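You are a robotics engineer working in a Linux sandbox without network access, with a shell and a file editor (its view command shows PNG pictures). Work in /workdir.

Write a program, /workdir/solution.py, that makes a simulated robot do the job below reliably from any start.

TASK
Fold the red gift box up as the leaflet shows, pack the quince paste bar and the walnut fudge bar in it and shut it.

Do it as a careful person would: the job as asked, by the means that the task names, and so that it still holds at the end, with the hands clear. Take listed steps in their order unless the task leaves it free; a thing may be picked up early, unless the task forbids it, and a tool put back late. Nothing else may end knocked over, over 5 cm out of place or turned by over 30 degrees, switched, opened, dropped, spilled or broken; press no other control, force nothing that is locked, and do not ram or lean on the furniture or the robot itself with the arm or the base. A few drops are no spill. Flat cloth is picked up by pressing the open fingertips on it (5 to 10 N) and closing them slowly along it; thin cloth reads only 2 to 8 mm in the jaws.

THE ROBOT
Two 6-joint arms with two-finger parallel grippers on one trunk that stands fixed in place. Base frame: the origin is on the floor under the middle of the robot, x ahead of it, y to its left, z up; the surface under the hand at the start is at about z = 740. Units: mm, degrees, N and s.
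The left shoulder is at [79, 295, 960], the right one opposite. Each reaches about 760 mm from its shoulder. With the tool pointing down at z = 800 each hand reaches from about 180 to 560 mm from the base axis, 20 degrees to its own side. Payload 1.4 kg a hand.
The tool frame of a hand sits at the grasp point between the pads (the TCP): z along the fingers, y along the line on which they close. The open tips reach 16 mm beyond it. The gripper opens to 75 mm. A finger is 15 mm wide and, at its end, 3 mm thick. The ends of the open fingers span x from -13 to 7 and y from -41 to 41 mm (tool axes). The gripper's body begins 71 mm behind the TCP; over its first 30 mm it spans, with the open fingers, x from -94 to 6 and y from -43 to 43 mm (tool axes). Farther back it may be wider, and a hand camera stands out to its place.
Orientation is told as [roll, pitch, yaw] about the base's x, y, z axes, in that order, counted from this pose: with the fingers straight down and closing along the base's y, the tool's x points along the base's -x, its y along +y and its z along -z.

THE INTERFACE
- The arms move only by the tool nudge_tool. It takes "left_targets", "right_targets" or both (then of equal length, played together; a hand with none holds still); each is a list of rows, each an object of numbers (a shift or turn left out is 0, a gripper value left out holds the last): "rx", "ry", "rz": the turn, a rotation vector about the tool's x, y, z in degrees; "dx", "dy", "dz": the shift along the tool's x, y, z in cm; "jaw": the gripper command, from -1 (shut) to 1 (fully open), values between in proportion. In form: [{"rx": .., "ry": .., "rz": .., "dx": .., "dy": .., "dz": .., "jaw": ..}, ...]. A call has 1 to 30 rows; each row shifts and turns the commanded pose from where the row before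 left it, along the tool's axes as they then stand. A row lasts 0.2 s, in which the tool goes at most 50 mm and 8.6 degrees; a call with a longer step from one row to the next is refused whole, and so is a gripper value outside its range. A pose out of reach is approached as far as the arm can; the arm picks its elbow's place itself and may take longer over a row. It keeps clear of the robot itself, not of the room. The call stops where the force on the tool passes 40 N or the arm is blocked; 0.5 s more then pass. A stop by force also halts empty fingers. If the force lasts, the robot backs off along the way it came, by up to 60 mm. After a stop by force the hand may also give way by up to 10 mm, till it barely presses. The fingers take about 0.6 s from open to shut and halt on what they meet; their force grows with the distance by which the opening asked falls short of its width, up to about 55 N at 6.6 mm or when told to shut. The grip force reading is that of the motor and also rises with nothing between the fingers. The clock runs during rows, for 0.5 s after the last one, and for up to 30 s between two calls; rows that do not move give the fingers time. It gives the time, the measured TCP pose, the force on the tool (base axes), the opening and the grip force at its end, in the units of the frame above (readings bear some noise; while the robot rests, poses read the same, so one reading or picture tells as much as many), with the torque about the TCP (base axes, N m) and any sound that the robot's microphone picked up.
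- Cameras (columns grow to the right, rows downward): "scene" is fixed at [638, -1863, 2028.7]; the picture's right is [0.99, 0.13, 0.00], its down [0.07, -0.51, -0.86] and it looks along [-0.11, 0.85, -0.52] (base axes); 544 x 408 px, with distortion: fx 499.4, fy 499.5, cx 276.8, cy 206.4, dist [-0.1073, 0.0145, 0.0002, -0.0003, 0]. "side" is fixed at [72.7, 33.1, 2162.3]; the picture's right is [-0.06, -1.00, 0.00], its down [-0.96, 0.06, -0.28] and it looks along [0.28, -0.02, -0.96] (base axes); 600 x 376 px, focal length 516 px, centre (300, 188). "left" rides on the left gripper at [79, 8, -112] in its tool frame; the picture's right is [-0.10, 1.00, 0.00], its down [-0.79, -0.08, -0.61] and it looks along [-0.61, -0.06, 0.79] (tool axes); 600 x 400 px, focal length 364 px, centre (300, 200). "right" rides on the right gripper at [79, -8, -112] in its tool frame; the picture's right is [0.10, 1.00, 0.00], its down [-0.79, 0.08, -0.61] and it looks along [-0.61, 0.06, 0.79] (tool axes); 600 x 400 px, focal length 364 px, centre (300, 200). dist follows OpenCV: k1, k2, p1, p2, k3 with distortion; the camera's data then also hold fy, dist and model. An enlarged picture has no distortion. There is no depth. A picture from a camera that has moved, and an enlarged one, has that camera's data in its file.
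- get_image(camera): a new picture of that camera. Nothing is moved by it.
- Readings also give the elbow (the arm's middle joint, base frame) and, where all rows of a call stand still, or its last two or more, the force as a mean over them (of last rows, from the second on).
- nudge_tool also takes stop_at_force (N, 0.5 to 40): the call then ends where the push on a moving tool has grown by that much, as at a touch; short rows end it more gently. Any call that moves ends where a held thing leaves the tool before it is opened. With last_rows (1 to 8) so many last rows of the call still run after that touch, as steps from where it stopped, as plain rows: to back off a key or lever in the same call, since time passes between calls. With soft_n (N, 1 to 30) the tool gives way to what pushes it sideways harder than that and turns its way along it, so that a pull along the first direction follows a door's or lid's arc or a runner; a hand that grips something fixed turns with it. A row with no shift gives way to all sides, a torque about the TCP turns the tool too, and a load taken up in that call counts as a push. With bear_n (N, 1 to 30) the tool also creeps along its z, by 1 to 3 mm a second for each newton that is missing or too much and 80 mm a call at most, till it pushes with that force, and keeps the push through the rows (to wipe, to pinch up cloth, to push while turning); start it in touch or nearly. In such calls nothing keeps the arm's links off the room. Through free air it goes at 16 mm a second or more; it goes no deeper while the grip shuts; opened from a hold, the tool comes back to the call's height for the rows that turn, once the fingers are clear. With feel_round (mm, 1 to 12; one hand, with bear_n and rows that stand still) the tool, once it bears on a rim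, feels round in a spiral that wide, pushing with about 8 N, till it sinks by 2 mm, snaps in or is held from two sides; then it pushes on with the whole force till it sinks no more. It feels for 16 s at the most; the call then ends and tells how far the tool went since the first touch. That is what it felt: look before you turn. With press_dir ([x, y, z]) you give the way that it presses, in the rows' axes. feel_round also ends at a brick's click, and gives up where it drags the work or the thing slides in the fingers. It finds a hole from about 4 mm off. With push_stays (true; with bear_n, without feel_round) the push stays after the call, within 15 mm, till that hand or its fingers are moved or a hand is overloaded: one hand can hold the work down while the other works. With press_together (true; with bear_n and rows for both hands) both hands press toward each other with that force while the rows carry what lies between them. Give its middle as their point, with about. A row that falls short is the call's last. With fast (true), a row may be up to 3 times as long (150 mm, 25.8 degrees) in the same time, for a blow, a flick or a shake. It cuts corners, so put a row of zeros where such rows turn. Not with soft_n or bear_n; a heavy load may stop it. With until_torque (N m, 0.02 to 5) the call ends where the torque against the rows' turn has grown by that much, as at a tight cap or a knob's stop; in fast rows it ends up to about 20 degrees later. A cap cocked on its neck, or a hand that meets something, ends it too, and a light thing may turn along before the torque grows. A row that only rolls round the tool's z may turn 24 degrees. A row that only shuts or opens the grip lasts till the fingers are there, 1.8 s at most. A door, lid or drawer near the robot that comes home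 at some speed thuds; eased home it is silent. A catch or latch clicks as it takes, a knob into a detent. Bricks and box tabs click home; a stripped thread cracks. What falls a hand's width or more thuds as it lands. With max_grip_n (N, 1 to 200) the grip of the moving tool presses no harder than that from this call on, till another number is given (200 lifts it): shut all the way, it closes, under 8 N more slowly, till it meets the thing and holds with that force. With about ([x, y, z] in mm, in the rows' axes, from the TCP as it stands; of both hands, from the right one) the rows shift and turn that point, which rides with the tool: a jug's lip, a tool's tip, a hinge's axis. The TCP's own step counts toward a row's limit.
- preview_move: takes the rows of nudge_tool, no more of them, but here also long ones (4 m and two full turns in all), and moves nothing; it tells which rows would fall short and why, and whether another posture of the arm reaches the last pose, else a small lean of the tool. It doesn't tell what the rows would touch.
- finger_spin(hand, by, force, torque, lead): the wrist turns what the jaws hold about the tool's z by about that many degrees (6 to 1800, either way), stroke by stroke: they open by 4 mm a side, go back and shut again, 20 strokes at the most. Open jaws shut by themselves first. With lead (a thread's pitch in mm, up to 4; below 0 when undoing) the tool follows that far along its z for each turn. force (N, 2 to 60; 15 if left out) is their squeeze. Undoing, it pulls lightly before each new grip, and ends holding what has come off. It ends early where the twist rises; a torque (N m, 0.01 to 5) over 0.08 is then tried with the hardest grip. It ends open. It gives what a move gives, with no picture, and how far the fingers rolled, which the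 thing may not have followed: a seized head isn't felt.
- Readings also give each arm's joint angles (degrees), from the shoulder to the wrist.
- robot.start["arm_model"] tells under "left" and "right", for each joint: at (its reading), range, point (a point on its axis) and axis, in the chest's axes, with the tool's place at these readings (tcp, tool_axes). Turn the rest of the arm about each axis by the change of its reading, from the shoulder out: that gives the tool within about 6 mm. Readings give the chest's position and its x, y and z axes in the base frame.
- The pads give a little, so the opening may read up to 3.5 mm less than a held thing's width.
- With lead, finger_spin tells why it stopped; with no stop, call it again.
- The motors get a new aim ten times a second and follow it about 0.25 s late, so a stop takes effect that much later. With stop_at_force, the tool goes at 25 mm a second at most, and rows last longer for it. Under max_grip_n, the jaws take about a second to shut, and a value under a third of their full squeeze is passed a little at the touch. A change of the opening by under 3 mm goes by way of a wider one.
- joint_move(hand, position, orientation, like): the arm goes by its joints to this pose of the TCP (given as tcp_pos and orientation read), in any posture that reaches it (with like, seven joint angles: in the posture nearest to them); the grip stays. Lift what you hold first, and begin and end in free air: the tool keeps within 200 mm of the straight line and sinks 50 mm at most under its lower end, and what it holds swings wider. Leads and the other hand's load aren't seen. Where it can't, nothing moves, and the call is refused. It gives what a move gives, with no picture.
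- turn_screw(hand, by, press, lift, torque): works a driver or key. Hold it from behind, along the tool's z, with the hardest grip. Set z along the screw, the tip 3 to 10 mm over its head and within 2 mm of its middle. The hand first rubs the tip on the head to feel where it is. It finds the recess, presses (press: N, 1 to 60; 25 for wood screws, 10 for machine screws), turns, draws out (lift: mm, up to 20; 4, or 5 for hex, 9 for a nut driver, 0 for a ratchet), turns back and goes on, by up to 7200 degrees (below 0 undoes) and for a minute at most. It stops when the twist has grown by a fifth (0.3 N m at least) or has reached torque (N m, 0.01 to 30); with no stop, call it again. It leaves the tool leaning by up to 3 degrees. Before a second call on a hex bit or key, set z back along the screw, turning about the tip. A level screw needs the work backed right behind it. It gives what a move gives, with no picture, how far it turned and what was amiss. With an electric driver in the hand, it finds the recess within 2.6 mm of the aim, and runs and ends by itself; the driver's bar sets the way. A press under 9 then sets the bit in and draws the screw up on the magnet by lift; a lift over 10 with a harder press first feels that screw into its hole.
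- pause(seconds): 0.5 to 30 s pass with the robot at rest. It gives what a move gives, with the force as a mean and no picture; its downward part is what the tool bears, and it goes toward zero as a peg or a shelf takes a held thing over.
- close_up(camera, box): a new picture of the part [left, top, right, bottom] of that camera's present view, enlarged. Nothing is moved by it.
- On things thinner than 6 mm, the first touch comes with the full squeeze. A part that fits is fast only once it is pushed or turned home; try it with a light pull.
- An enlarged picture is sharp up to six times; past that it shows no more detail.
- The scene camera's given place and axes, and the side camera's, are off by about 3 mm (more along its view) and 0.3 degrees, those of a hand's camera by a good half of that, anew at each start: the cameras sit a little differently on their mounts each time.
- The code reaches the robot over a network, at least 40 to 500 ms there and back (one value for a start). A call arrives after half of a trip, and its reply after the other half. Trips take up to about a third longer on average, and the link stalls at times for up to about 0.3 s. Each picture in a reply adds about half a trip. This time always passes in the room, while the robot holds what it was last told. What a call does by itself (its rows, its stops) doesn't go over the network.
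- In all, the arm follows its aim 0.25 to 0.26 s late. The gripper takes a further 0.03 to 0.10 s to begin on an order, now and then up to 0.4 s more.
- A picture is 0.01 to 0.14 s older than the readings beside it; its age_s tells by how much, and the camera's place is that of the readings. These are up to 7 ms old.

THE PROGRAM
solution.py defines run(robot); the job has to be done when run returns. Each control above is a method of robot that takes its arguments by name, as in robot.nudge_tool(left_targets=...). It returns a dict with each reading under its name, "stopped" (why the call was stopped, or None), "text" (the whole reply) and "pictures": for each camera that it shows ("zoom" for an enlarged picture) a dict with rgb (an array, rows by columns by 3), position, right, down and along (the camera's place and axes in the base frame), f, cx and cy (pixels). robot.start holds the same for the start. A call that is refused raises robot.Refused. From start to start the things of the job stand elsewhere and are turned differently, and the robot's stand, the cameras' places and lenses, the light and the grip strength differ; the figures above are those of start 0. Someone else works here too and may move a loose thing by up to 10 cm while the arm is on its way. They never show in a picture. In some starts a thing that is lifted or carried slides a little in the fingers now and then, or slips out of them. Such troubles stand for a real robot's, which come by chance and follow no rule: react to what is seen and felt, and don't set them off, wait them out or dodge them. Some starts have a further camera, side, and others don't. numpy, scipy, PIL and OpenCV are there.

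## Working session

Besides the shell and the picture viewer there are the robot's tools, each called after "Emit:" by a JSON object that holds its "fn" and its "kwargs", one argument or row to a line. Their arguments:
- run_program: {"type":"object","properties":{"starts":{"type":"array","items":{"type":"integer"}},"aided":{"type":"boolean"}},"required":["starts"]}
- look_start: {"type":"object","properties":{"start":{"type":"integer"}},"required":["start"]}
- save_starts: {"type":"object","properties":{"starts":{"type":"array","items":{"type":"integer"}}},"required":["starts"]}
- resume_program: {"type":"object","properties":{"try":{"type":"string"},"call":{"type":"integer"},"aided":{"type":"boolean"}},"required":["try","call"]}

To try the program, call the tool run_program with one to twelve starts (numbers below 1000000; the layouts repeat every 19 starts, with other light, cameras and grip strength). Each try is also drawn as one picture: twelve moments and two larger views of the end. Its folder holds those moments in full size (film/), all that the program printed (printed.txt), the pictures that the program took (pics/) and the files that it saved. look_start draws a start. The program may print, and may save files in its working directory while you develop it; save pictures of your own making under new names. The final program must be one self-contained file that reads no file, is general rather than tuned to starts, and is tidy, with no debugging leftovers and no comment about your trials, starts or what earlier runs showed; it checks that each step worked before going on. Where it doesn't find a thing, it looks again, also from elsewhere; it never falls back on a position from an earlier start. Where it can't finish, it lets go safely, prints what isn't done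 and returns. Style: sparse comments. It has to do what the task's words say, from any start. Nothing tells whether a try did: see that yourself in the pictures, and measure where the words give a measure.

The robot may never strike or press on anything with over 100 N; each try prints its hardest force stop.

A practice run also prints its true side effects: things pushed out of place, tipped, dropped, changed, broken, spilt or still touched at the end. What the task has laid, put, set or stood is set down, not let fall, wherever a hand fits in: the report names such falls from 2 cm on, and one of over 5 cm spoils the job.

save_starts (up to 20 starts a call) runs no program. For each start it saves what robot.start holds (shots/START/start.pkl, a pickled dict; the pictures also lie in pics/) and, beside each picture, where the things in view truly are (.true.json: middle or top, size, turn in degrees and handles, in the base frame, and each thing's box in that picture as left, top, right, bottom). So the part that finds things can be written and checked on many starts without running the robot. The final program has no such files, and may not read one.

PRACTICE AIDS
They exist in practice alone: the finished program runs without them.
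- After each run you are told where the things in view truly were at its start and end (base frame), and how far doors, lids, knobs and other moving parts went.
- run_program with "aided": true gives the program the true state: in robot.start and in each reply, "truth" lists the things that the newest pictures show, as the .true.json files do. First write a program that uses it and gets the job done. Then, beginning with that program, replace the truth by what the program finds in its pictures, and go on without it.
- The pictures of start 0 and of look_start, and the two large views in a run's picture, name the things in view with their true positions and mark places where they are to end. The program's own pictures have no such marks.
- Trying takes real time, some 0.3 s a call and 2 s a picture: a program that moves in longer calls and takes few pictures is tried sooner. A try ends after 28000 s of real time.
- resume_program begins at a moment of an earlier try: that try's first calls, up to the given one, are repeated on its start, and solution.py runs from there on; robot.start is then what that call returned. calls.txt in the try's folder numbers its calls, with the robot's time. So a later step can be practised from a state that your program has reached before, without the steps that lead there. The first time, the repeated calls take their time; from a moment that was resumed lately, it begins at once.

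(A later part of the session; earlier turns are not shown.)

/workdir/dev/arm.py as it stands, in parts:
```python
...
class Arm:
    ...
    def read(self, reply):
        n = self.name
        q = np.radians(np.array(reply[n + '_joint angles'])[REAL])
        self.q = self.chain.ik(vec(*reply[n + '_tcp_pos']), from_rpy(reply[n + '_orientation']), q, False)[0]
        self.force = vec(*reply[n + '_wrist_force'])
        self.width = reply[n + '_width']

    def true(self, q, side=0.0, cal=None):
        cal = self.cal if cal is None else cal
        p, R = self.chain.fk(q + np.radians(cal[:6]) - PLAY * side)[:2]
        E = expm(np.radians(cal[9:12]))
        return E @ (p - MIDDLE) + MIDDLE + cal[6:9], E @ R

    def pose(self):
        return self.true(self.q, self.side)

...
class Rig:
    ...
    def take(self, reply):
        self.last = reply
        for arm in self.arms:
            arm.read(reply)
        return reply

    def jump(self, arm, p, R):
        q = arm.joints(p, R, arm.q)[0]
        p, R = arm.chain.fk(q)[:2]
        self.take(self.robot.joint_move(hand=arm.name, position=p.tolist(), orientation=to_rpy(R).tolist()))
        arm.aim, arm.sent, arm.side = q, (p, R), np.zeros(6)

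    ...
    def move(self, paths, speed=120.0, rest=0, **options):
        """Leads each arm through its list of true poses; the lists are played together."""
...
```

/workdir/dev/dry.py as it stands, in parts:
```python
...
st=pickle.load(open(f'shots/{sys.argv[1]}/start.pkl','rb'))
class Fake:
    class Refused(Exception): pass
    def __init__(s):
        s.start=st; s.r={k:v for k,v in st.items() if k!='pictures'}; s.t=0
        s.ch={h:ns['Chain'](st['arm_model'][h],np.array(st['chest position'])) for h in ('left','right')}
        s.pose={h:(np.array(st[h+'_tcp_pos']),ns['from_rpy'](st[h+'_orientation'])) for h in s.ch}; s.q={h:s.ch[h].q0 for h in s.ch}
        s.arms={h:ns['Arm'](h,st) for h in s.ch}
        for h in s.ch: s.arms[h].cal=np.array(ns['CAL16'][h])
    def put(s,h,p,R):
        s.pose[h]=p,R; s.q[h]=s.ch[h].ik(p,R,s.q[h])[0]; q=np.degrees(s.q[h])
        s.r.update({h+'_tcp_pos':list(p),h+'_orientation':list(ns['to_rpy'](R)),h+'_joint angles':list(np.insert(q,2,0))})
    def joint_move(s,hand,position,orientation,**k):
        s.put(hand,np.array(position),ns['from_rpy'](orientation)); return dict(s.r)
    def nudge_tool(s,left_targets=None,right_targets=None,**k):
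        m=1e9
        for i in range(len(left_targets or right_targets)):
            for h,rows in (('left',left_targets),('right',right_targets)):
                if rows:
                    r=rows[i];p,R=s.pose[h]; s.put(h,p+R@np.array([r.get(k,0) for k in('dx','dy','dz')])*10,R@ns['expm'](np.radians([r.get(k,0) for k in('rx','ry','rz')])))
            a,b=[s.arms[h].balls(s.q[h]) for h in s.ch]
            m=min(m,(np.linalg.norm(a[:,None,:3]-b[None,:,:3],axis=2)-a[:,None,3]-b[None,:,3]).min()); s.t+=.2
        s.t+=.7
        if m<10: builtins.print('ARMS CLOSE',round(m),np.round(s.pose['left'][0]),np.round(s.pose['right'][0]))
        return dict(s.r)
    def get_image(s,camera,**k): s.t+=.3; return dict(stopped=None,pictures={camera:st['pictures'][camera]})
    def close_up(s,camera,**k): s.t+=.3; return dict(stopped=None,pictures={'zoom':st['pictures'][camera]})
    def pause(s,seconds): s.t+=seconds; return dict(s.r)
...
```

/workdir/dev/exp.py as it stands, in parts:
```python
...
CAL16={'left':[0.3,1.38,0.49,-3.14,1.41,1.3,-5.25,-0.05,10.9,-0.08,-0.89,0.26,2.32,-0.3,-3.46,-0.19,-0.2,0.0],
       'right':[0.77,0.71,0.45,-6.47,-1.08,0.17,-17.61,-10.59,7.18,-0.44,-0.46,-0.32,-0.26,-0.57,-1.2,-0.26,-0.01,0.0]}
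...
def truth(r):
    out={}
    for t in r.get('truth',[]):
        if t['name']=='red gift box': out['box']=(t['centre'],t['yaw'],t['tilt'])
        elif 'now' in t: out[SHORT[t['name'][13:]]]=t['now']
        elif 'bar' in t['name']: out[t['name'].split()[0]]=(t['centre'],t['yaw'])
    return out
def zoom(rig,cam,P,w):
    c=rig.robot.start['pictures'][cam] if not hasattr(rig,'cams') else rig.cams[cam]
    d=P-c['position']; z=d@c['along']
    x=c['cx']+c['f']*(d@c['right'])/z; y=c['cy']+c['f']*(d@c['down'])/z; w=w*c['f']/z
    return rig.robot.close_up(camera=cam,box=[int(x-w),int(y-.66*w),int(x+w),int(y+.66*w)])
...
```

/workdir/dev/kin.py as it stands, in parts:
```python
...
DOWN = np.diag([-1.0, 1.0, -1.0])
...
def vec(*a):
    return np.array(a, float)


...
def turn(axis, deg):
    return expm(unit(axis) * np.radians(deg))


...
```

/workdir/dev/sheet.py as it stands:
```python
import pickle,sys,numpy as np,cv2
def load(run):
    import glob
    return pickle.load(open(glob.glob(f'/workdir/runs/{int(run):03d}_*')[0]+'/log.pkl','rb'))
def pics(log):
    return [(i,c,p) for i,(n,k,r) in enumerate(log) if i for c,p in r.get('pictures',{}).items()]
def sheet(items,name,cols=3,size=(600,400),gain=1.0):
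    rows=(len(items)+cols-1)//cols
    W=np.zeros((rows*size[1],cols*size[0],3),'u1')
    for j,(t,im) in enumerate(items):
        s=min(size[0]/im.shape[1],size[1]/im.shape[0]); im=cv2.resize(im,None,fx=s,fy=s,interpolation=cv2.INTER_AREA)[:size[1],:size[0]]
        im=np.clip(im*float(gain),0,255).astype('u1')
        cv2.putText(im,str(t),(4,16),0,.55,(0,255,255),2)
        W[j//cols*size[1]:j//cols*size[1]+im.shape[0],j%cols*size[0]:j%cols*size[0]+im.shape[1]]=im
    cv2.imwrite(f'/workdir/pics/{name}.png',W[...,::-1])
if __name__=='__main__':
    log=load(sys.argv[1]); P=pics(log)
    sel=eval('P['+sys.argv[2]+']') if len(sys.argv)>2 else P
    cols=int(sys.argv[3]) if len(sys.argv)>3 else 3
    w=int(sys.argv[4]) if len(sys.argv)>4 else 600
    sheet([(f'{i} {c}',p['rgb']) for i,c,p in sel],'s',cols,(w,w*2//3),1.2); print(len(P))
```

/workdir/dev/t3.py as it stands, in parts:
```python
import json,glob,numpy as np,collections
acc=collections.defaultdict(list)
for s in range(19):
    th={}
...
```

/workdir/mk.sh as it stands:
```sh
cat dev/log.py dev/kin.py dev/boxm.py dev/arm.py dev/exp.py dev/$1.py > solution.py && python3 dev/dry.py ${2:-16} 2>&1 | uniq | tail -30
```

View /workdir/pics/s.png

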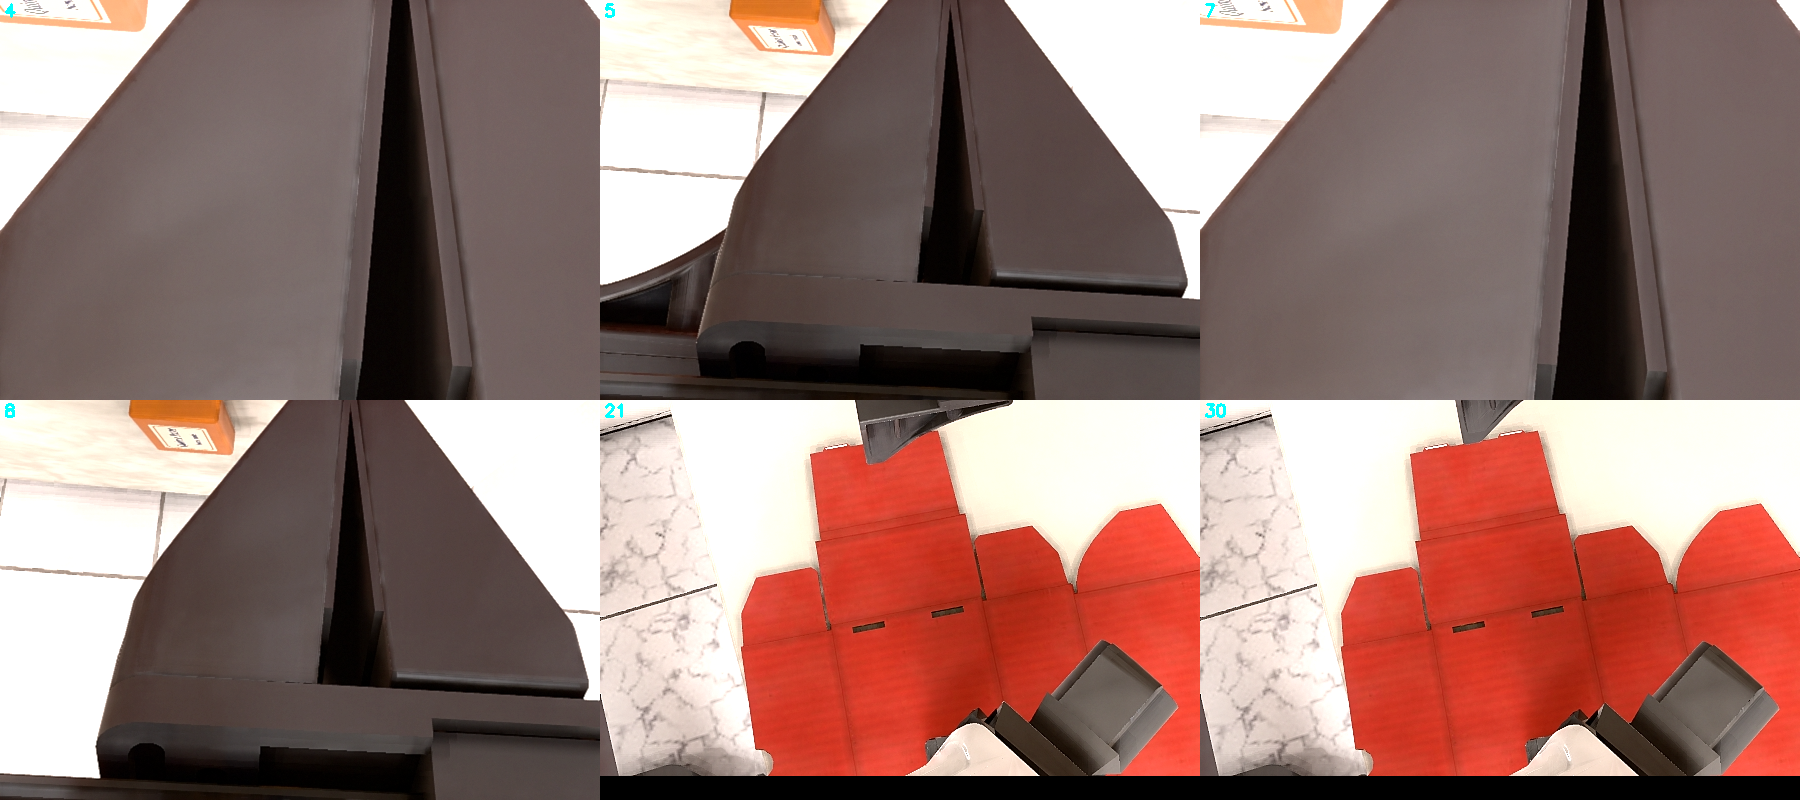

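```bash
cd /workdir; python3 - <<'E'
import sys; sys.path.insert(0,'dev'); import sheet
log=sheet.load(7)
for i in range(22,32):
    n,k,r=log[i]; print(i,n,[(t['name'][13:],t['now']) for t in r.get('truth',[]) if t.get('now')], len(r.get('truth',[])), list(k), r.get('time_s'))
print([k for k in log[25][2]])
E
```

```text
22 nudge_tool [('left inner wall', 1.1), ('left wall top', 0.9)] 16 ['left_targets'] 29.5
23 nudge_tool [('left inner wall', 1.1), ('left wall top', 0.9)] 16 ['left_targets'] 31.3
24 nudge_tool [('left inner wall', 1.1), ('left wall top', 0.9)] 16 ['left_targets'] 33.1
25 nudge_tool [('left inner wall', 1.0), ('left wall top', 0.9)] 16 ['left_targets'] 34.1
26 nudge_tool [('left inner wall', 1.0), ('left wall top', 0.9), ('left outer wall', 1.6)] 16 ['left_targets'] 35.1
27 nudge_tool [('left inner wall', 2.4), ('left wall top', 2.8), ('left outer wall', 4.9)] 16 ['left_targets'] 36.3
28 get_image [('left inner wall', 2.4), ('left wall top', 2.8), ('left outer wall', 5.0)] 16 ['camera'] None
29 nudge_tool [('left inner wall', 0.9), ('left wall top', 0.8)] 16 ['left_targets'] 38.2
30 close_up [('left inner wall', 0.9), ('left wall top', 0.8)] 16 ['camera', 'box'] None
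31 nudge_tool [('left inner wall', 0.9), ('left wall top', 0.8)] 16 ['left_targets'] 39.7
['stopped', 'text', 'time_s', 'left_tcp_pos', 'left_orientation', 'left_wrist_force', 'left_wrist_torque', 'left_width', 'left_grip_force', 'left_joint angles', 'left_elbow', 'right_tcp_pos', 'right_orientation', 'right_wrist_force', 'right_wrist_torque', 'right_width', 'right_grip_force', 'right_joint angles', 'right_elbow', "left joints allow a turn about the tool's z of", 'chest position', 'chest axes', 'truth', 'pictures']
```

```bash
cd /workdir; cat >> dev/exp.py <<'E'
class X:
    """experiment helper: works in the true box frame"""
    def __init__(s,robot,cal=CAL16):
        s.robot=robot; s.rig=Rig(robot); s.L,s.R=s.rig.arms; s.T={}; s.off={a:vec(0,0,16) for a in s.rig.arms}
        for a in s.rig.arms: a.cal=np.array(cal[a.name])
        s.upd(robot.start); s.frame()
    def home(s):
        for a,k in ((s.L,1),(s.R,-1)): s.rig.jump(a,vec(330,k*300,930),DOWN); a.jaw=-1
    def upd(s,r):
        s.T.update(truth(r))
    def frame(s):
        if 'box' in s.T: c,y,_=s.T['box']; s.B=turn([0,0,1],y); s.b=vec(c[0],c[1],740)
    def W(s,u,v,w): return s.B@vec(u,v,w)+s.b
    def tool(s,z,x): return tool(s.B@vec(*z),s.B@vec(*x))
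    def P(s,a,uvw,Rt): return s.W(*uvw)-Rt@s.off[a],Rt
    def mv(s,a,pts,Rt,speed=120,tag=None,**k):
        r=s.rig.move({a:[s.P(a,p,Rt) for p in pts]},speed,**k); s.upd(r)
        if tag is not None: s.st(a,tag)
    def st(s,a,tag=''):
        p,Rt=a.pose(); tip=s.B.T@(p+Rt@s.off[a]-s.b); p2,R2=a.true(a.aim); t2=s.B.T@(p2+R2@s.off[a]-s.b)
        snd=[l for l in s.rig.last['text'].split('\n') if 'sound' in l or 'click' in l or 'heard' in l]
        print(tag,a.name[0],'n',s.robot.n,'tip',tip,'aim',t2,'F',s.B.T@a.force,'|',s.state(),*snd)
    def state(s):
        return ' '.join(f'{k}={v}' for k,v in s.T.items() if k not in('quince','walnut','box') and abs(v)>1.5)+' box %s %s %s'%s.T['box']
    def look(s,c=(0,0,20),w=220,cam='side'):
        s.upd(zoom(s.rig,cam,s.W(*c),w)); print('   look',s.state())
E
cat > dev/e5.py <<'E'
def go(robot):
    x=X(robot); L,R=x.L,x.R; x.home()
    x.look((0,-30,0))
    Rr=x.tool((-.4,0,-1),(0,-1,0))
    x.mv(R,[(-20,100,60)],Rr); x.mv(R,[(-20,100,10),(-20,100,-12)],Rr,60,'press')
    x.mv(R,[(-20,140,-12)],Rr,40,'drag'); x.frame()
    Rl=x.tool((0,.42,-1),(-1,0,0)); L.jaw=0; 
    s=np.sign(Rl[:,1]@x.B[:,1]); x.off[L]=vec(0,-s*18.75,16)
    def arc(r,th): th=np.radians(th); return (-30,-54.1-r*np.cos(th),1.3+r*np.sin(th))
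    x.mv(L,[(-30,-133,50)],Rl); x.mv(L,[(-30,-133,10),(-30,-133,-4)],Rl,50,'down')
    x.mv(L,[(-30,-103,-3)],Rl,30,'in',rest=1)
    for th in (5,10,20,30,40,50,60): x.mv(L,[arc(50,th)],Rl,30,th)
    for top in (60,90,110,130,150,165):
        cur=x.T.get('front',0)
        x.mv(L,[arc(50,t) for t in np.arange(cur,top+.1,5)] or [arc(50,top)],Rl,50,'TO %d'%top)
        back=[arc(50,t) for t in np.arange(top,max(top-75,15),-10)]
        x.mv(L,back,Rl,70,'released')
        if top in (90,130):
            x.upd(x.rig.take(robot.pause(seconds=10))); x.st(L,'after 10 s')
        if top==110: x.look((0,-60,30),150)
    x.upd(x.rig.take(robot.pause(seconds=10))); x.st(L,'after 10 s')
    x.look((0,-60,30),150)
E
sh mk.sh e5
```

```text
Traceback (most recent call last):
  File "/workdir/dev/dry.py", line 33, in <module>
    f=Fake(); os.chdir('/tmp'); ns['run'](f); print('sim time',f.t)
                                ~~~~~~~~~^^^
  File "<string>", line 308, in run
  File "<string>", line 338, in go
  File "<string>", line 335, in look
  File "<string>", line 322, in W
AttributeError: 'X' object has no attribute 'B'
```

```bash
cd /workdir; python3 - <<'E'
s=open('dev/dry.py').read()
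s=s.replace("class Fake:","""import json,glob
st['truth']=[t for f in glob.glob(f'shots/{sys.argv[1]}/pics/*.true.json') for t in json.load(open(f))['things']]
class Fake:""").replace("if k!='pictures'}","if k not in('pictures','truth')}")
open('dev/dry.py','w').write(s)
E
sh mk.sh e5
```

```text
sim time 105.20000000000044
```

Emit:
{"fn": "run_program", "kwargs": {
  "starts": [16],
  "aided": true
}}

```text
start 16: the program ran to its end; ended at 106 s after 35 calls; force stops 0; side effects: gift box lid is still touched; picture: runs/008_start16/film.png
truly, at the start (base frame, mm): red gift box middle [363.0, -12.0, 741.0], turned -96.0 degrees; quince paste bar middle [473.0, 336.0, 749.0], turned -87.0 degrees; red gift box inside top [367.0, -12.0, 743.0], turned -96.0 degrees; walnut fudge bar middle [471.0, -267.0, 749.0], turned 3.0 degrees; red gift box left front ear middle [291.0, 106.0, 741.0], turned to -0.0 degrees (shut 90.0, open 0.0); red gift box right wall top middle [346.0, -168.0, 741.0], turned to 0.0 degrees (shut 90.0, open 0.0); red gift box right inner wall middle [342.0, -203.0, 741.0], turned to 0.0 degrees (shut 90.0, open 0.0); red gift box right outer wall middle [350.0, -132.0, 741.0], turned to -0.0 degrees (shut 90.0, open 0.0); red gift box left outer wall middle [376.0, 108.0, 741.0], turned to -0.0 degrees (shut 90.0, open 0.0); red gift box left wall top middle [380.0, 144.0, 741.0], turned to 0.0 degrees (shut 90.0, open 0.0); red gift box left inner wall middle [384.0, 179.0, 741.0], turned to 0.0 degrees (shut 90.0, open 0.0); red gift box right front ear middle [266.0, -111.0, 741.0], turned to -0.0 degrees (shut 90.0, open 0.0); red gift box right back ear middle [436.0, -130.0, 741.0], turned to 0.0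 degrees (shut 90.0, open 0.0); red gift box front wall middle [277.0, -2.0, 741.0], turned to 0.0 degrees (shut 90.0, open 0.0); red gift box left back ear middle [460.0, 87.0, 741.0], turned to 0.0 degrees (shut 90.0, open 0.0); red gift box right lid wing middle [522.0, -131.0, 741.0], turned to 0.0 degrees (shut 90.0, open 0.0)
truly, at the end (base frame, mm): red gift box middle [370.0, -9.0, 742.0], turned -96.0 degrees; quince paste bar middle [473.0, 336.0, 749.0], turned -87.0 degrees; red gift box inside top [374.0, -9.0, 743.0], turned -96.0 degrees; walnut fudge bar middle [471.0, -267.0, 749.0], turned 3.0 degrees; red gift box lid middle [540.0, -27.0, 741.0], turned to 0.0 degrees (shut 90.0, open 0.0); red gift box back wall middle [456.0, -18.0, 741.0], turned to 0.0 degrees (shut 90.0, open 0.0); red gift box left lid wing middle [551.0, 73.0, 742.0], turned to 0.0 degrees (shut 90.0, open 0.0); red gift box front wall middle [284.0, 0.0, 742.0], turned to -0.1 degrees (shut 90.0, open 0.0); red gift box left front ear middle [297.0, 108.0, 742.0], turned to 0.0 degrees (shut 90.0, open 0.0); red gift box left back ear middle [466.0, 90.0, 742.0], turned to 0.1 degrees (shut 90.0, open 0.0); red gift box tuck flap middle [621.0, -36.0, 741.0], turned to 0.0 degrees (shut 90.0, open 0.0); red gift box right lid wing middle [529.0, -128.0, 742.0], turned to 0.0 degrees (shut 90.0, open 0.0); red gift box left outer wall middle [383.0, 111.0, 742.0], turned to 0.0 degrees (shut 90.0, open 0.0); red gift box right back ear middle [443.0, -126.0, 742.0], turned to 0.0 degrees (shut 90.0, open 0.0); red gift box left wall top middle [386.0, 147.0, 742.0], turned to 0.0 degrees (shut 90.0, open 0.0); red gift box right front ear middle [273.0, -108.0, 742.0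], turned to 0.0 degrees (shut 90.0, open 0.0)
truly, parts that move: red gift box left front ear turns from 90 (shut) to 0 (open) degrees: -0 at the start, -0 to -0 on the way, 0 at the end; red gift box right wall top turns from 90 (shut) to 0 (open) degrees: 0 at the start, 0 to 0 on the way, 0 at the end; red gift box right inner wall turns from 90 (shut) to 0 (open) degrees: 0 at the start, 0 to 0 on the way, 0 at the end; red gift box right outer wall turns from 90 (shut) to 0 (open) degrees: -0 at the start, -0 to 0.1 on the way, 0.1 at the end; red gift box left outer wall turns from 90 (shut) to 0 (open) degrees: -0 at the start, -0 to -0 on the way, 0 at the end; red gift box left wall top turns from 90 (shut) to 0 (open) degrees: 0 at the start, 0 to 0 on the way, 0 at the end; red gift box left inner wall turns from 90 (shut) to 0 (open) degrees: 0 at the start, 0 to 0 on the way, -0 at the end; red gift box right front ear turns from 90 (shut) to 0 (open) degrees: -0 at the start, -0 to -0 on the way, 0 at the end
-96.0 0
20 l n 12 tip [ -29.4 -105.6   17.5] aim [ -30.  -101.1   18.4] F [ 0.1 -0.4 -3. ] |  box [366.0, -10.0, 742.0] -96.0 0
30 l n 13 tip [ -29.9 -101.7   23.7] aim [-30.  -97.4  26.3] F [ 0.7 -1.4 -2.2] |  box [366.0, -10.0, 742.0] -96.0 0
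40 l n 14 tip [-30.3 -97.1  30.7] aim [-30.  -92.4  33.4] F [ 0.5 -0.7 -2.5] |  box [366.0, -10.0, 742.0] -96.0 0
50 l n 15 tip [-31.5 -89.8  37.5] aim [-30.  -86.2  39.6] F [-0.2  0.4 -3.1] |  box [366.0, -10.0, 742.0] -96.0 0
60 l n 16 tip [-32.2 -83.2  41.9] aim [-30.  -79.1  44.6] F [-0.5 -1.3 -2.6] |  box [366.0, -10.0, 742.0] -96.0 0
TO 60 l n 17 tip [-35.3 -81.5  43.9] aim [-30.  -79.2  44.6] F [-0.5 -1.2 -3. ] |  box [366.0, -10.0, 742.0] -96.0 0
released l n 18 tip [ -36.3 -102.2   18.7] aim [ -30.  -101.1   18.4] F [0.4 0.3 1.4] |  box [366.0, -10.0, 742.0] -96.0 0
TO 90 l n 19 tip [-33.8 -56.9  52.7] aim [-30.  -54.2  51.3] F [-3.  -2.3  0.3] |  box [366.0, -10.0, 742.0] -96.0 0
released l n 20 tip [ -36.5 -103.1   18.2] aim [ -30.  -101.1   18.4] F [-0.   1.1  1.3] |  box [366.0, -10.0, 742.0] -96.0 0
after 10 s l n 21 tip [ -35.6 -103.    17.2] aim [ -30.  -101.1   18.4] F [-0.5 -0.1  2.2] |  box [366.0, -10.0, 742.0] -96.0 0
TO 110 l n 22 tip [-34.3 -41.6  48.7] aim [-30.  -37.1  48.3] F [-2.8 -3.4 -0.8] |  box [366.0, -10.0, 742.0] -96.0 0
released l n 23 tip [-37.  -95.7  32. ] aim [-30.  -92.4  33.4] F [1.3 1.7 0.5] |  box [367.0, -10.0, 742.0] -96.0 0
   look  box [367.0, -10.0, 742.0] -96.0 0
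TO 130 l n 25 tip [-32.8 -42.   49.5] aim [-30.  -22.   39.7] F [-2.2 -2.1  0.7] |  box [367.0, -10.0, 742.0] -96.0 0
released l n 26 tip [ -40.9 -106.1   53.5] aim [-30.  -79.1  44.6] F [ 2.8  2.2 -1.7] |  box [369.0, -9.0, 742.0] -96.0 0
after 10 s l n 27 tip [ -40.2 -105.9   54. ] aim [-30.  -79.1  44.6] F [ 2.8  2.7 -1.7] |  box [369.0, -9.0, 742.0] -96.0 0
TO 150 l n 29 tip [-39.5 -37.5  34.1] aim [-30.  -10.8  26.4] F [-2.2 -2.6  1.7] |  box [369.0, -9.0, 742.0] -96.0 0
released l n 30 tip [-43.3 -89.3  58.8] aim [-30.  -62.8  50.5] F [ 3.2  2.  -0.8] |  box [370.0, -9.0, 742.0] -96.0 0
TO 165 l n 32 tip [-40.  -34.1  26.3] aim [-30.   -5.8  14.3] F [-2.  -4.   0.4] |  box [370.0, -9.0, 742.0] -96.0 0
released l n 33 tip [-42.4 -79.1  60.5] aim [-30.  -49.7  51.1] F [ 2.8  2.7 -0.9] |  box [370.0, -9.0, 742.0] -96.0 0
after 10 s l n 34 tip [-43.1 -80.2  60.4] aim [-30.  -49.7  51.1] F [ 2.5  2.8 -0.4] |  box [370.0, -9.0, 742.0] -96.0 0
   look  box [370.0, -9.0, 742.0] -96.0 0
real time 204.6 calls 35
```

```bash
cd /workdir; head -9 runs/008_start16/printed.txt; python3 dev/sheet.py 8 0:3
```

```text
   look  box [363.0, -12.0, 741.0] -96.0 0
press r n 5 tip [-22.4  99.7   2.3] aim [-20. 100. -12.] F [ 2.7 -3.6  5.6] |  box [363.0, -11.0, 741.0] -96.0 0
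drag r n 6 tip [-23.4 138.7  -8.7] aim [-19.9 139.9 -12. ] F [ 1.2 -2.4  0.9] |  box [369.0, -9.0, 741.0] -96.0 0
down l n 8 tip [ -35.9 -134.6   -4.3] aim [ -30. -133.   -4.] F [-0.3 -0.2  2.4] |  box [366.0, -10.0, 742.0] -96.0 0
in l n 9 tip [ -34.5 -123.3   -4.7] aim [ -30. -103.   -3.] F [-1.9 -7.3  4.9] |  box [366.0, -10.0, 741.0] -96.0 0
5 l n 10 tip [ -34.4 -122.7   -3.6] aim [ -30.  -103.9    5.7] F [ 0.6 -3.4 -4.5] |  box [366.0, -10.0, 741.0] -96.0 0
10 l n 11 tip [ -34.5 -122.8    0.4] aim [ -30.  -103.3   10. ] F [ 2.2 -3.1 -5.8] |  box [366.0, -10.0, 741.0] -96.0 0
20 l n 12 tip [ -29.4 -105.6   17.5] aim [ -30.  -101.1   18.4] F [ 0.1 -0.4 -3. ] |  box [366.0, -10.0, 742.0] -96.0 0
30 l n 13 tip [ -29.9 -101.7   23.7] aim [-30.  -97.4  26.3] F [ 0.7 -1.4 -2.2] |  box [366.0, -10.0, 742.0] -96.0 0
3
```

View /workdir/pics/s.png

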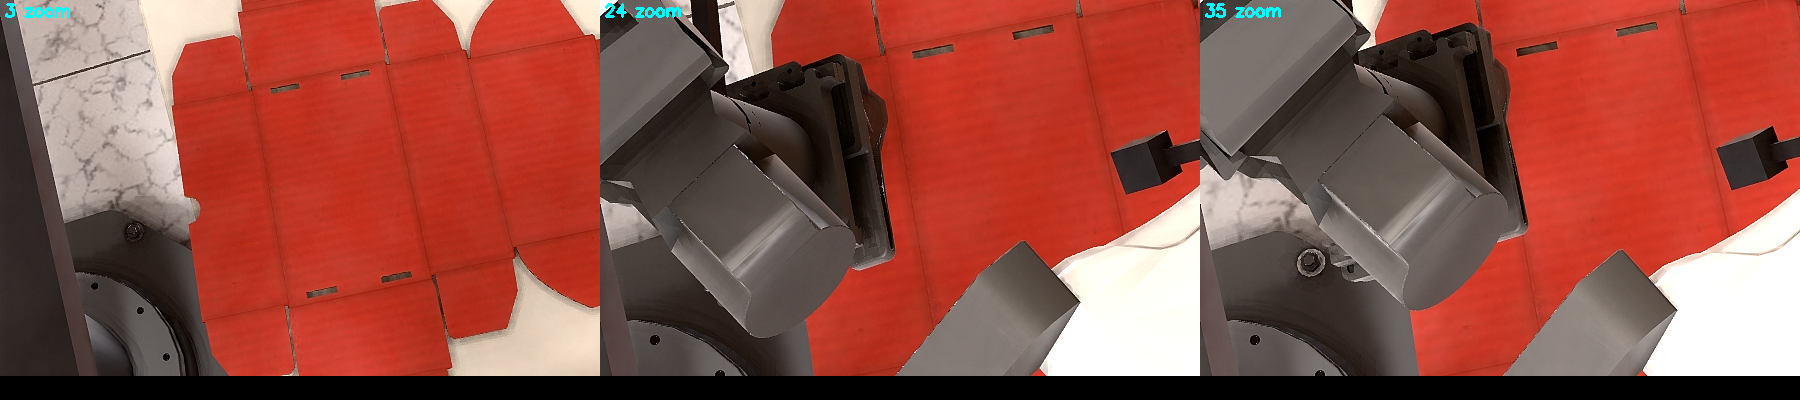

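```bash
cd /workdir; python3 - <<'E'
import sys; sys.path.insert(0,'dev'); import sheet
log=sheet.load(8)
for i in (5,6,7,8,25):
    n,k,r=log[i]; print(i,n,{a:len(b) for a,b in k.items()}); print('\n'.join(l for l in r['text'].split('\n') if not l.startswith(('chest','left_elbow','right_elbow','left_grip','right_grip','left_wid','right_wid')) and not (l.startswith('left') and i<7)))
base=set(l.split(':')[0] for l in log[5][2]['text'].split('\n'))
for i,(n,k,r) in enumerate(log):
    for l in r['text'].split('\n'):
        if l.split(':')[0] not in base and 'allow' not in l: print(i,l[:250])
E
```

```text
5 nudge_tool {'right_targets': 7}
time_s: 7.9
right_tcp_pos: [467.9, -10.4, 755.8]
right_orientation: [19.1, 4.7, -6.7]
right_wrist_force: [-3.9, -2.3, 5.6]
right_wrist_torque: [-0.03, -0.03, 0.03]
right_joint angles: [26.6, 67.3, 0.0, 54.8, 50.9, 71.6, 35.2]
right joints allow a turn about the tool's z of: [80.0, -160.0]
6 nudge_tool {'right_targets': 5}
time_s: 9.6
right_tcp_pos: [507.0, -17.0, 745.1]
right_orientation: [19.9, 4.8, -6.3]
right_wrist_force: [-2.5, -0.9, 0.9]
right_wrist_torque: [0.04, -0.01, -0.02]
right_joint angles: [23.9, 86.2, 0.0, 19.0, 68.4, 70.5, 32.2]
right joints allow a turn about the tool's z of: [80.0, 0.0]
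7 nudge_tool {'left_targets': 14}
time_s: 13.1
left_tcp_pos: [252.4, 42.6, 809.7]
left_orientation: [19.5, 0.6, -95.9]
left_wrist_force: [-1.0, 3.1, 0.6]
left_wrist_torque: [0.0, 0.11, 0.07]
left_joint angles: [66.0, 22.7, 0.0, 121.7, 26.1, 107.1, -31.4]
left hand out of reach, approached as far as the arm can: row 14 (row 14: the arm would meet the robot's body; short by 4.0 mm and 1.0 degrees)
right_tcp_pos: [515.3, -13.0, 757.5]
right_orientation: [22.1, 3.3, -6.2]
right_wrist_force: [-1.2, 0.2, 3.0]
right_wrist_torque: [0.09, -0.04, -0.04]
right_joint angles: [23.6, 86.3, 0.0, 16.4, 68.7, 69.4, 32.1]
left joints allow a turn about the tool's z of: [10.0, -160.0]
8 nudge_tool {'left_targets': 6}
time_s: 14.9
left_tcp_pos: [252.9, 42.1, 756.2]
left_orientation: [19.7, 1.2, -96.6]
left_wrist_force: [-0.2, 0.3, 2.4]
left_wrist_torque: [0.0, 0.06, -0.01]
left_joint angles: [66.2, 31.9, 0.0, 124.0, 14.9, 107.5, -32.0]
right_tcp_pos: [511.7, -14.8, 755.4]
right_orientation: [21.4, 4.1, -6.3]
right_wrist_force: [-1.7, -0.2, 2.9]
right_wrist_torque: [0.06, -0.06, -0.02]
right_joint angles: [23.6, 86.6, 0.0, 16.2, 69.6, 69.5, 32.1]
left joints allow a turn about the tool's z of: [0.0, -30.0]
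25 nudge_tool {'left_targets': 30}
time_s: 60.7
left_tcp_pos: [345.6, 30.8, 809.4]
left_orientation: [19.2, 0.5, -96.5]
left_wrist_force: [-1.9, 2.4, 0.7]
left_wrist_torque: [0.0, -0.07, 0.04]
left_joint angles: [53.8, 32.0, 0.0, 107.1, 28.0, 104.3, -44.4]
left hand out of reach, approached as far as the arm can: row 27 (row 27: the arm would meet the other arm; short by 7.0 mm and 1.0 degrees)
right_tcp_pos: [503.5, -18.8, 756.1]
right_orientation: [20.2, 6.1, -6.3]
right_wrist_force: [-1.9, 0.7, 3.8]
right_wrist_torque: [0.06, -0.06, -0.03]
right_joint angles: [23.7, 86.9, 0.0, 15.5, 72.3, 69.6, 32.0]
left joints allow a turn about the tool's z of: [70.0, 0.0]
3 3.24 times; it has an f, cx and cy of its own
7 left hand out of reach, approached as far as the arm can: row 14 (row 14: the arm would meet the robot's body; short by 4.0 mm and 1.0 degrees)
21 left_mean force: [0.61, 0.27, 1.87]
21 right_mean force: [-2.0, -0.96, 3.55]
24 4.64 times; it has an f, cx and cy of its own
25 left hand out of reach, approached as far as the arm can: row 27 (row 27: the arm would meet the other arm; short by 7.0 mm and 1.0 degrees)
27 left_mean force: [2.08, -3.08, -1.04]
27 right_mean force: [-1.83, -0.97, 3.63]
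34 left_mean force: [2.51, -2.99, -1.29]
34 right_mean force: [-1.29, -0.7, 4.06]
35 4.64 times; it has an f, cx and cy of its own
```

Emit:
{"fn": "save_starts", "kwargs": {
  "starts": [19,20,21,22,23,24,25,26,27,28,29,30,31,32,33,34,35,36,37,1000]
}}

```text
shots/19: start.pkl, pics/000_scene.true.json, pics/000_right.true.json, pics/000_left.true.json, pics/000_side.true.json
shots/20: start.pkl, pics/000_scene.true.json, pics/000_right.true.json, pics/000_left.true.json, pics/000_side.true.json
shots/21: start.pkl, pics/000_scene.true.json, pics/000_right.true.json, pics/000_left.true.json, pics/000_side.true.json
shots/22: start.pkl, pics/000_scene.true.json, pics/000_right.true.json, pics/000_left.true.json, pics/000_side.true.json
shots/23: start.pkl, pics/000_scene.true.json, pics/000_right.true.json, pics/000_left.true.json, pics/000_side.true.json
shots/24: start.pkl, pics/000_scene.true.json, pics/000_right.true.json, pics/000_left.true.json, pics/000_side.true.json
shots/25: start.pkl, pics/000_scene.true.json, pics/000_right.true.json, pics/000_left.true.json, pics/000_side.true.json
shots/26: start.pkl, pics/000_scene.true.json, pics/000_right.true.json, pics/000_left.true.json, pics/000_side.true.json
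shots/27: start.pkl, pics/000_scene.true.json, pics/000_right.true.json, pics/000_left.true.json, pics/000_side.true.json
shots/28: start.pkl, pics/000_scene.true.json, pics/000_right.true.json, pics/000_left.true.json, pics/000_side.true.json
shots/29: start.pkl, pics/000_scene.true.json, pics/000_right.true.json, pics/000_left.true.json, pics/000_side.true.json
shots/30: start.pkl, pics/000_scene.true.json, pics/000_right.true.json, pics/000_left.true.json, pics/000_side.true.json
shots/31: start.pkl, pics/000_scene.true.json, pics/000_right.true.json, pics/000_left.true.json, pics/000_side.true.json
shots/32: start.pkl, pics/000_scene.true.json, pics/000_right.true.json, pics/000_left.true.json, pics/000_side.true.json
shots/33: start.pkl, pics/000_scene.true.json, pics/000_right.true.json, pics/000_left.true.json, pics/000_side.true.json
shots/34: start.pkl, pics/000_scene.true.json, pics/000_right.true.json, pics/000_left.true.json, pics/000_side.true.json
shots/35: start.pkl, pics/000_scene.true.json, pics/000_right.true.json, pics/000_left.true.json, pics/000_side.true.json
shots/36: start.pkl, pics/000_scene.true.json, pics/000_right.true.json, pics/000_left.true.json, pics/000_side.true.json
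shots/37: start.pkl, pics/000_scene.true.json, pics/000_right.true.json, pics/000_left.true.json, pics/000_side.true.json
shots/1000: start.pkl, pics/000_scene.true.json, pics/000_right.true.json, pics/000_left.true.json, pics/000_side.true.json
```

```bash
cd /workdir
python3 - <<'E'
import pickle,sys,numpy as np,json,glob
sys.path.insert(0,'dev'); import sheet
it=[]
for s in list(range(38))+[1000]:
    st=pickle.load(open(f'shots/{s}/start.pkl','rb')); p=st['pictures']['scene']
    b=[t for f in glob.glob(f'shots/{s}/pics/*.true.json') for t in json.load(open(f))['things'] if t['name']=='red gift box'][0]
    if s>17: print(s,list(st['pictures']),p['position'],p['rgb'].shape,round(p['f']),'dist' in p,b['centre'],b['yaw'],st['left_tcp_pos'],[ (round(st['pictures'][c]['f']),'dist' in st['pictures'][c]) for c in st['pictures'] if c!='scene'])
    it.append((s,p['rgb']))
sheet.sheet(it[:20],'s',5,(380,285))
E
```

```text
18 ['scene', 'right', 'left', 'side'] [ 589.3 -654.4 1533.9] (408, 544, 3) 400 True [345.0, 61.0, 741.0] -65.0 [330.4, 215.5, 994.7] [(364, False), (364, False), (433, False)]
19 ['scene', 'right', 'left', 'side'] [  625.1 -1089.5  1558.3] (408, 544, 3) 499 True [435.0, 115.0, 741.0] 162.0 [337.9, 203.3, 951.0] [(364, False), (364, False), (516, False)]
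20 ['scene', 'right', 'left', 'side'] [ 357.1 -627.4 1596.9] (408, 544, 3) 379 True [463.0, 174.0, 741.0] -92.0 [249.6, 596.0, 952.2] [(364, False), (364, False), (504, False)]
21 ['scene', 'right', 'left', 'side'] [ 208.5  530.  1670.5] (408, 544, 3) 447 True [497.0, 45.0, 741.0] -157.0 [263.5, 462.2, 1007.9] [(364, False), (364, False), (516, False)]
22 ['scene', 'right', 'left', 'side'] [ 134.3 -606.2 1675.5] (408, 544, 3) 430 True [427.0, -131.0, 741.0] -100.0 [291.0, 410.3, 947.2] [(364, False), (364, False), (465, False)]
23 ['scene', 'right', 'left', 'side'] [ 716.8 -681.8 1509.5] (408, 544, 3) 374 True [434.0, -36.0, 741.0] -34.0 [318.5, 92.1, 952.7] [(364, False), (364, False), (516, False)]
24 ['scene', 'right', 'left', 'side'] [  23.4 -541.1 1650.8] (408, 544, 3) 422 True [426.0, 27.0, 741.0] -126.0 [270.4, 455.6, 1007.1] [(364, False), (364, False), (516, False)]
25 ['scene', 'right', 'left', 'side'] [  97.5 -403.7 1629.3] (408, 544, 3) 467 True [448.0, 165.0, 741.0] -122.0 [305.4, 252.8, 982.2] [(364, False), (364, False), (473, False)]
26 ['scene', 'right', 'left', 'side'] [ 892.3 -993.2 1721.2] (408, 544, 3) 499 True [501.0, 67.0, 741.0] 128.0 [241.5, 487.4, 1018.6] [(364, False), (364, False), (288, False)]
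27 ['scene', 'right', 'left', 'side'] [ 236.3 -497.4 1751.6] (408, 544, 3) 333 True [459.0, -5.0, 741.0] 138.0 [316.8, 535.6, 952.6] [(364, False), (364, False), (390, False)]
28 ['scene', 'right', 'left', 'side'] [ 624.  -501.5 1461.8] (408, 544, 3) 416 True [361.0, 122.0, 741.0] -64.0 [346.8, 352.7, 951.9] [(364, False), (364, False), (317, False)]
29 ['scene', 'right', 'left', 'side'] [-116.1  665.3 1467.2] (408, 544, 3) 412 True [448.0, 83.0, 741.0] -67.0 [332.1, 217.4, 950.2] [(364, False), (364, False), (366, False)]
30 ['scene', 'right', 'left', 'side'] [ 682.5 -510.9 1498.3] (408, 544, 3) 415 True [420.0, 75.0, 741.0] -59.0 [325.5, 226.2, 991.1] [(364, False), (364, False), (380, False)]
31 ['scene', 'right', 'left', 'side'] [ 380.2  616.6 1694.7] (408, 544, 3) 405 True [442.0, 135.0, 741.0] -96.0 [234.5, 499.0, 1010.5] [(364, False), (364, False), (382, False)]
32 ['scene', 'right', 'left', 'side'] [-155.8 -459.6 1940.5] (408, 544, 3) 499 True [404.0, 202.0, 741.0] -60.0 [174.1, 540.3, 985.5] [(364, False), (364, False), (476, False)]
33 ['scene', 'right', 'left', 'side'] [ 186.8  666.2 1646.5] (408, 544, 3) 457 True [474.0, 206.0, 741.0] -67.0 [202.3, 521.9, 996.1] [(364, False), (364, False), (292, False)]
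34 ['scene', 'right', 'left', 'side'] [ 272.8 -510.8 1646.5] (408, 544, 3) 481 True [425.0, 115.0, 741.0] -116.0 [278.3, 182.7, 1003.4] [(364, False), (364, False), (342, False)]
35 ['scene', 'right', 'left', 'side'] [ 309. -597. 1664.] (408, 544, 3) 442 True [363.0, -12.0, 741.0] -96.0 [323.1, 532.4, 953.1] [(364, False), (364, False), (440, False)]
36 ['scene', 'right', 'left', 'side'] [ 661.  -562.1 1543.7] (408, 544, 3) 401 True [458.0, -45.0, 741.0] -49.0 [319.8, 92.3, 952.3] [(364, False), (364, False), (516, False)]
37 ['scene', 'right', 'left', 'side'] [ 622.9 -758.  1387.8] (408, 544, 3) 428 True [345.0, 61.0, 741.0] -65.0 [344.1, 191.1, 950.8] [(364, False), (364, False), (480, False)]
1000 ['scene', 'right', 'left', 'side'] [  41.6 -561.8 1607.7] (408, 544, 3) 393 True [442.0, 135.0, 741.0] -96.0 [233.7, 495.1, 979.2] [(364, False), (364, False), (446, False)]
```

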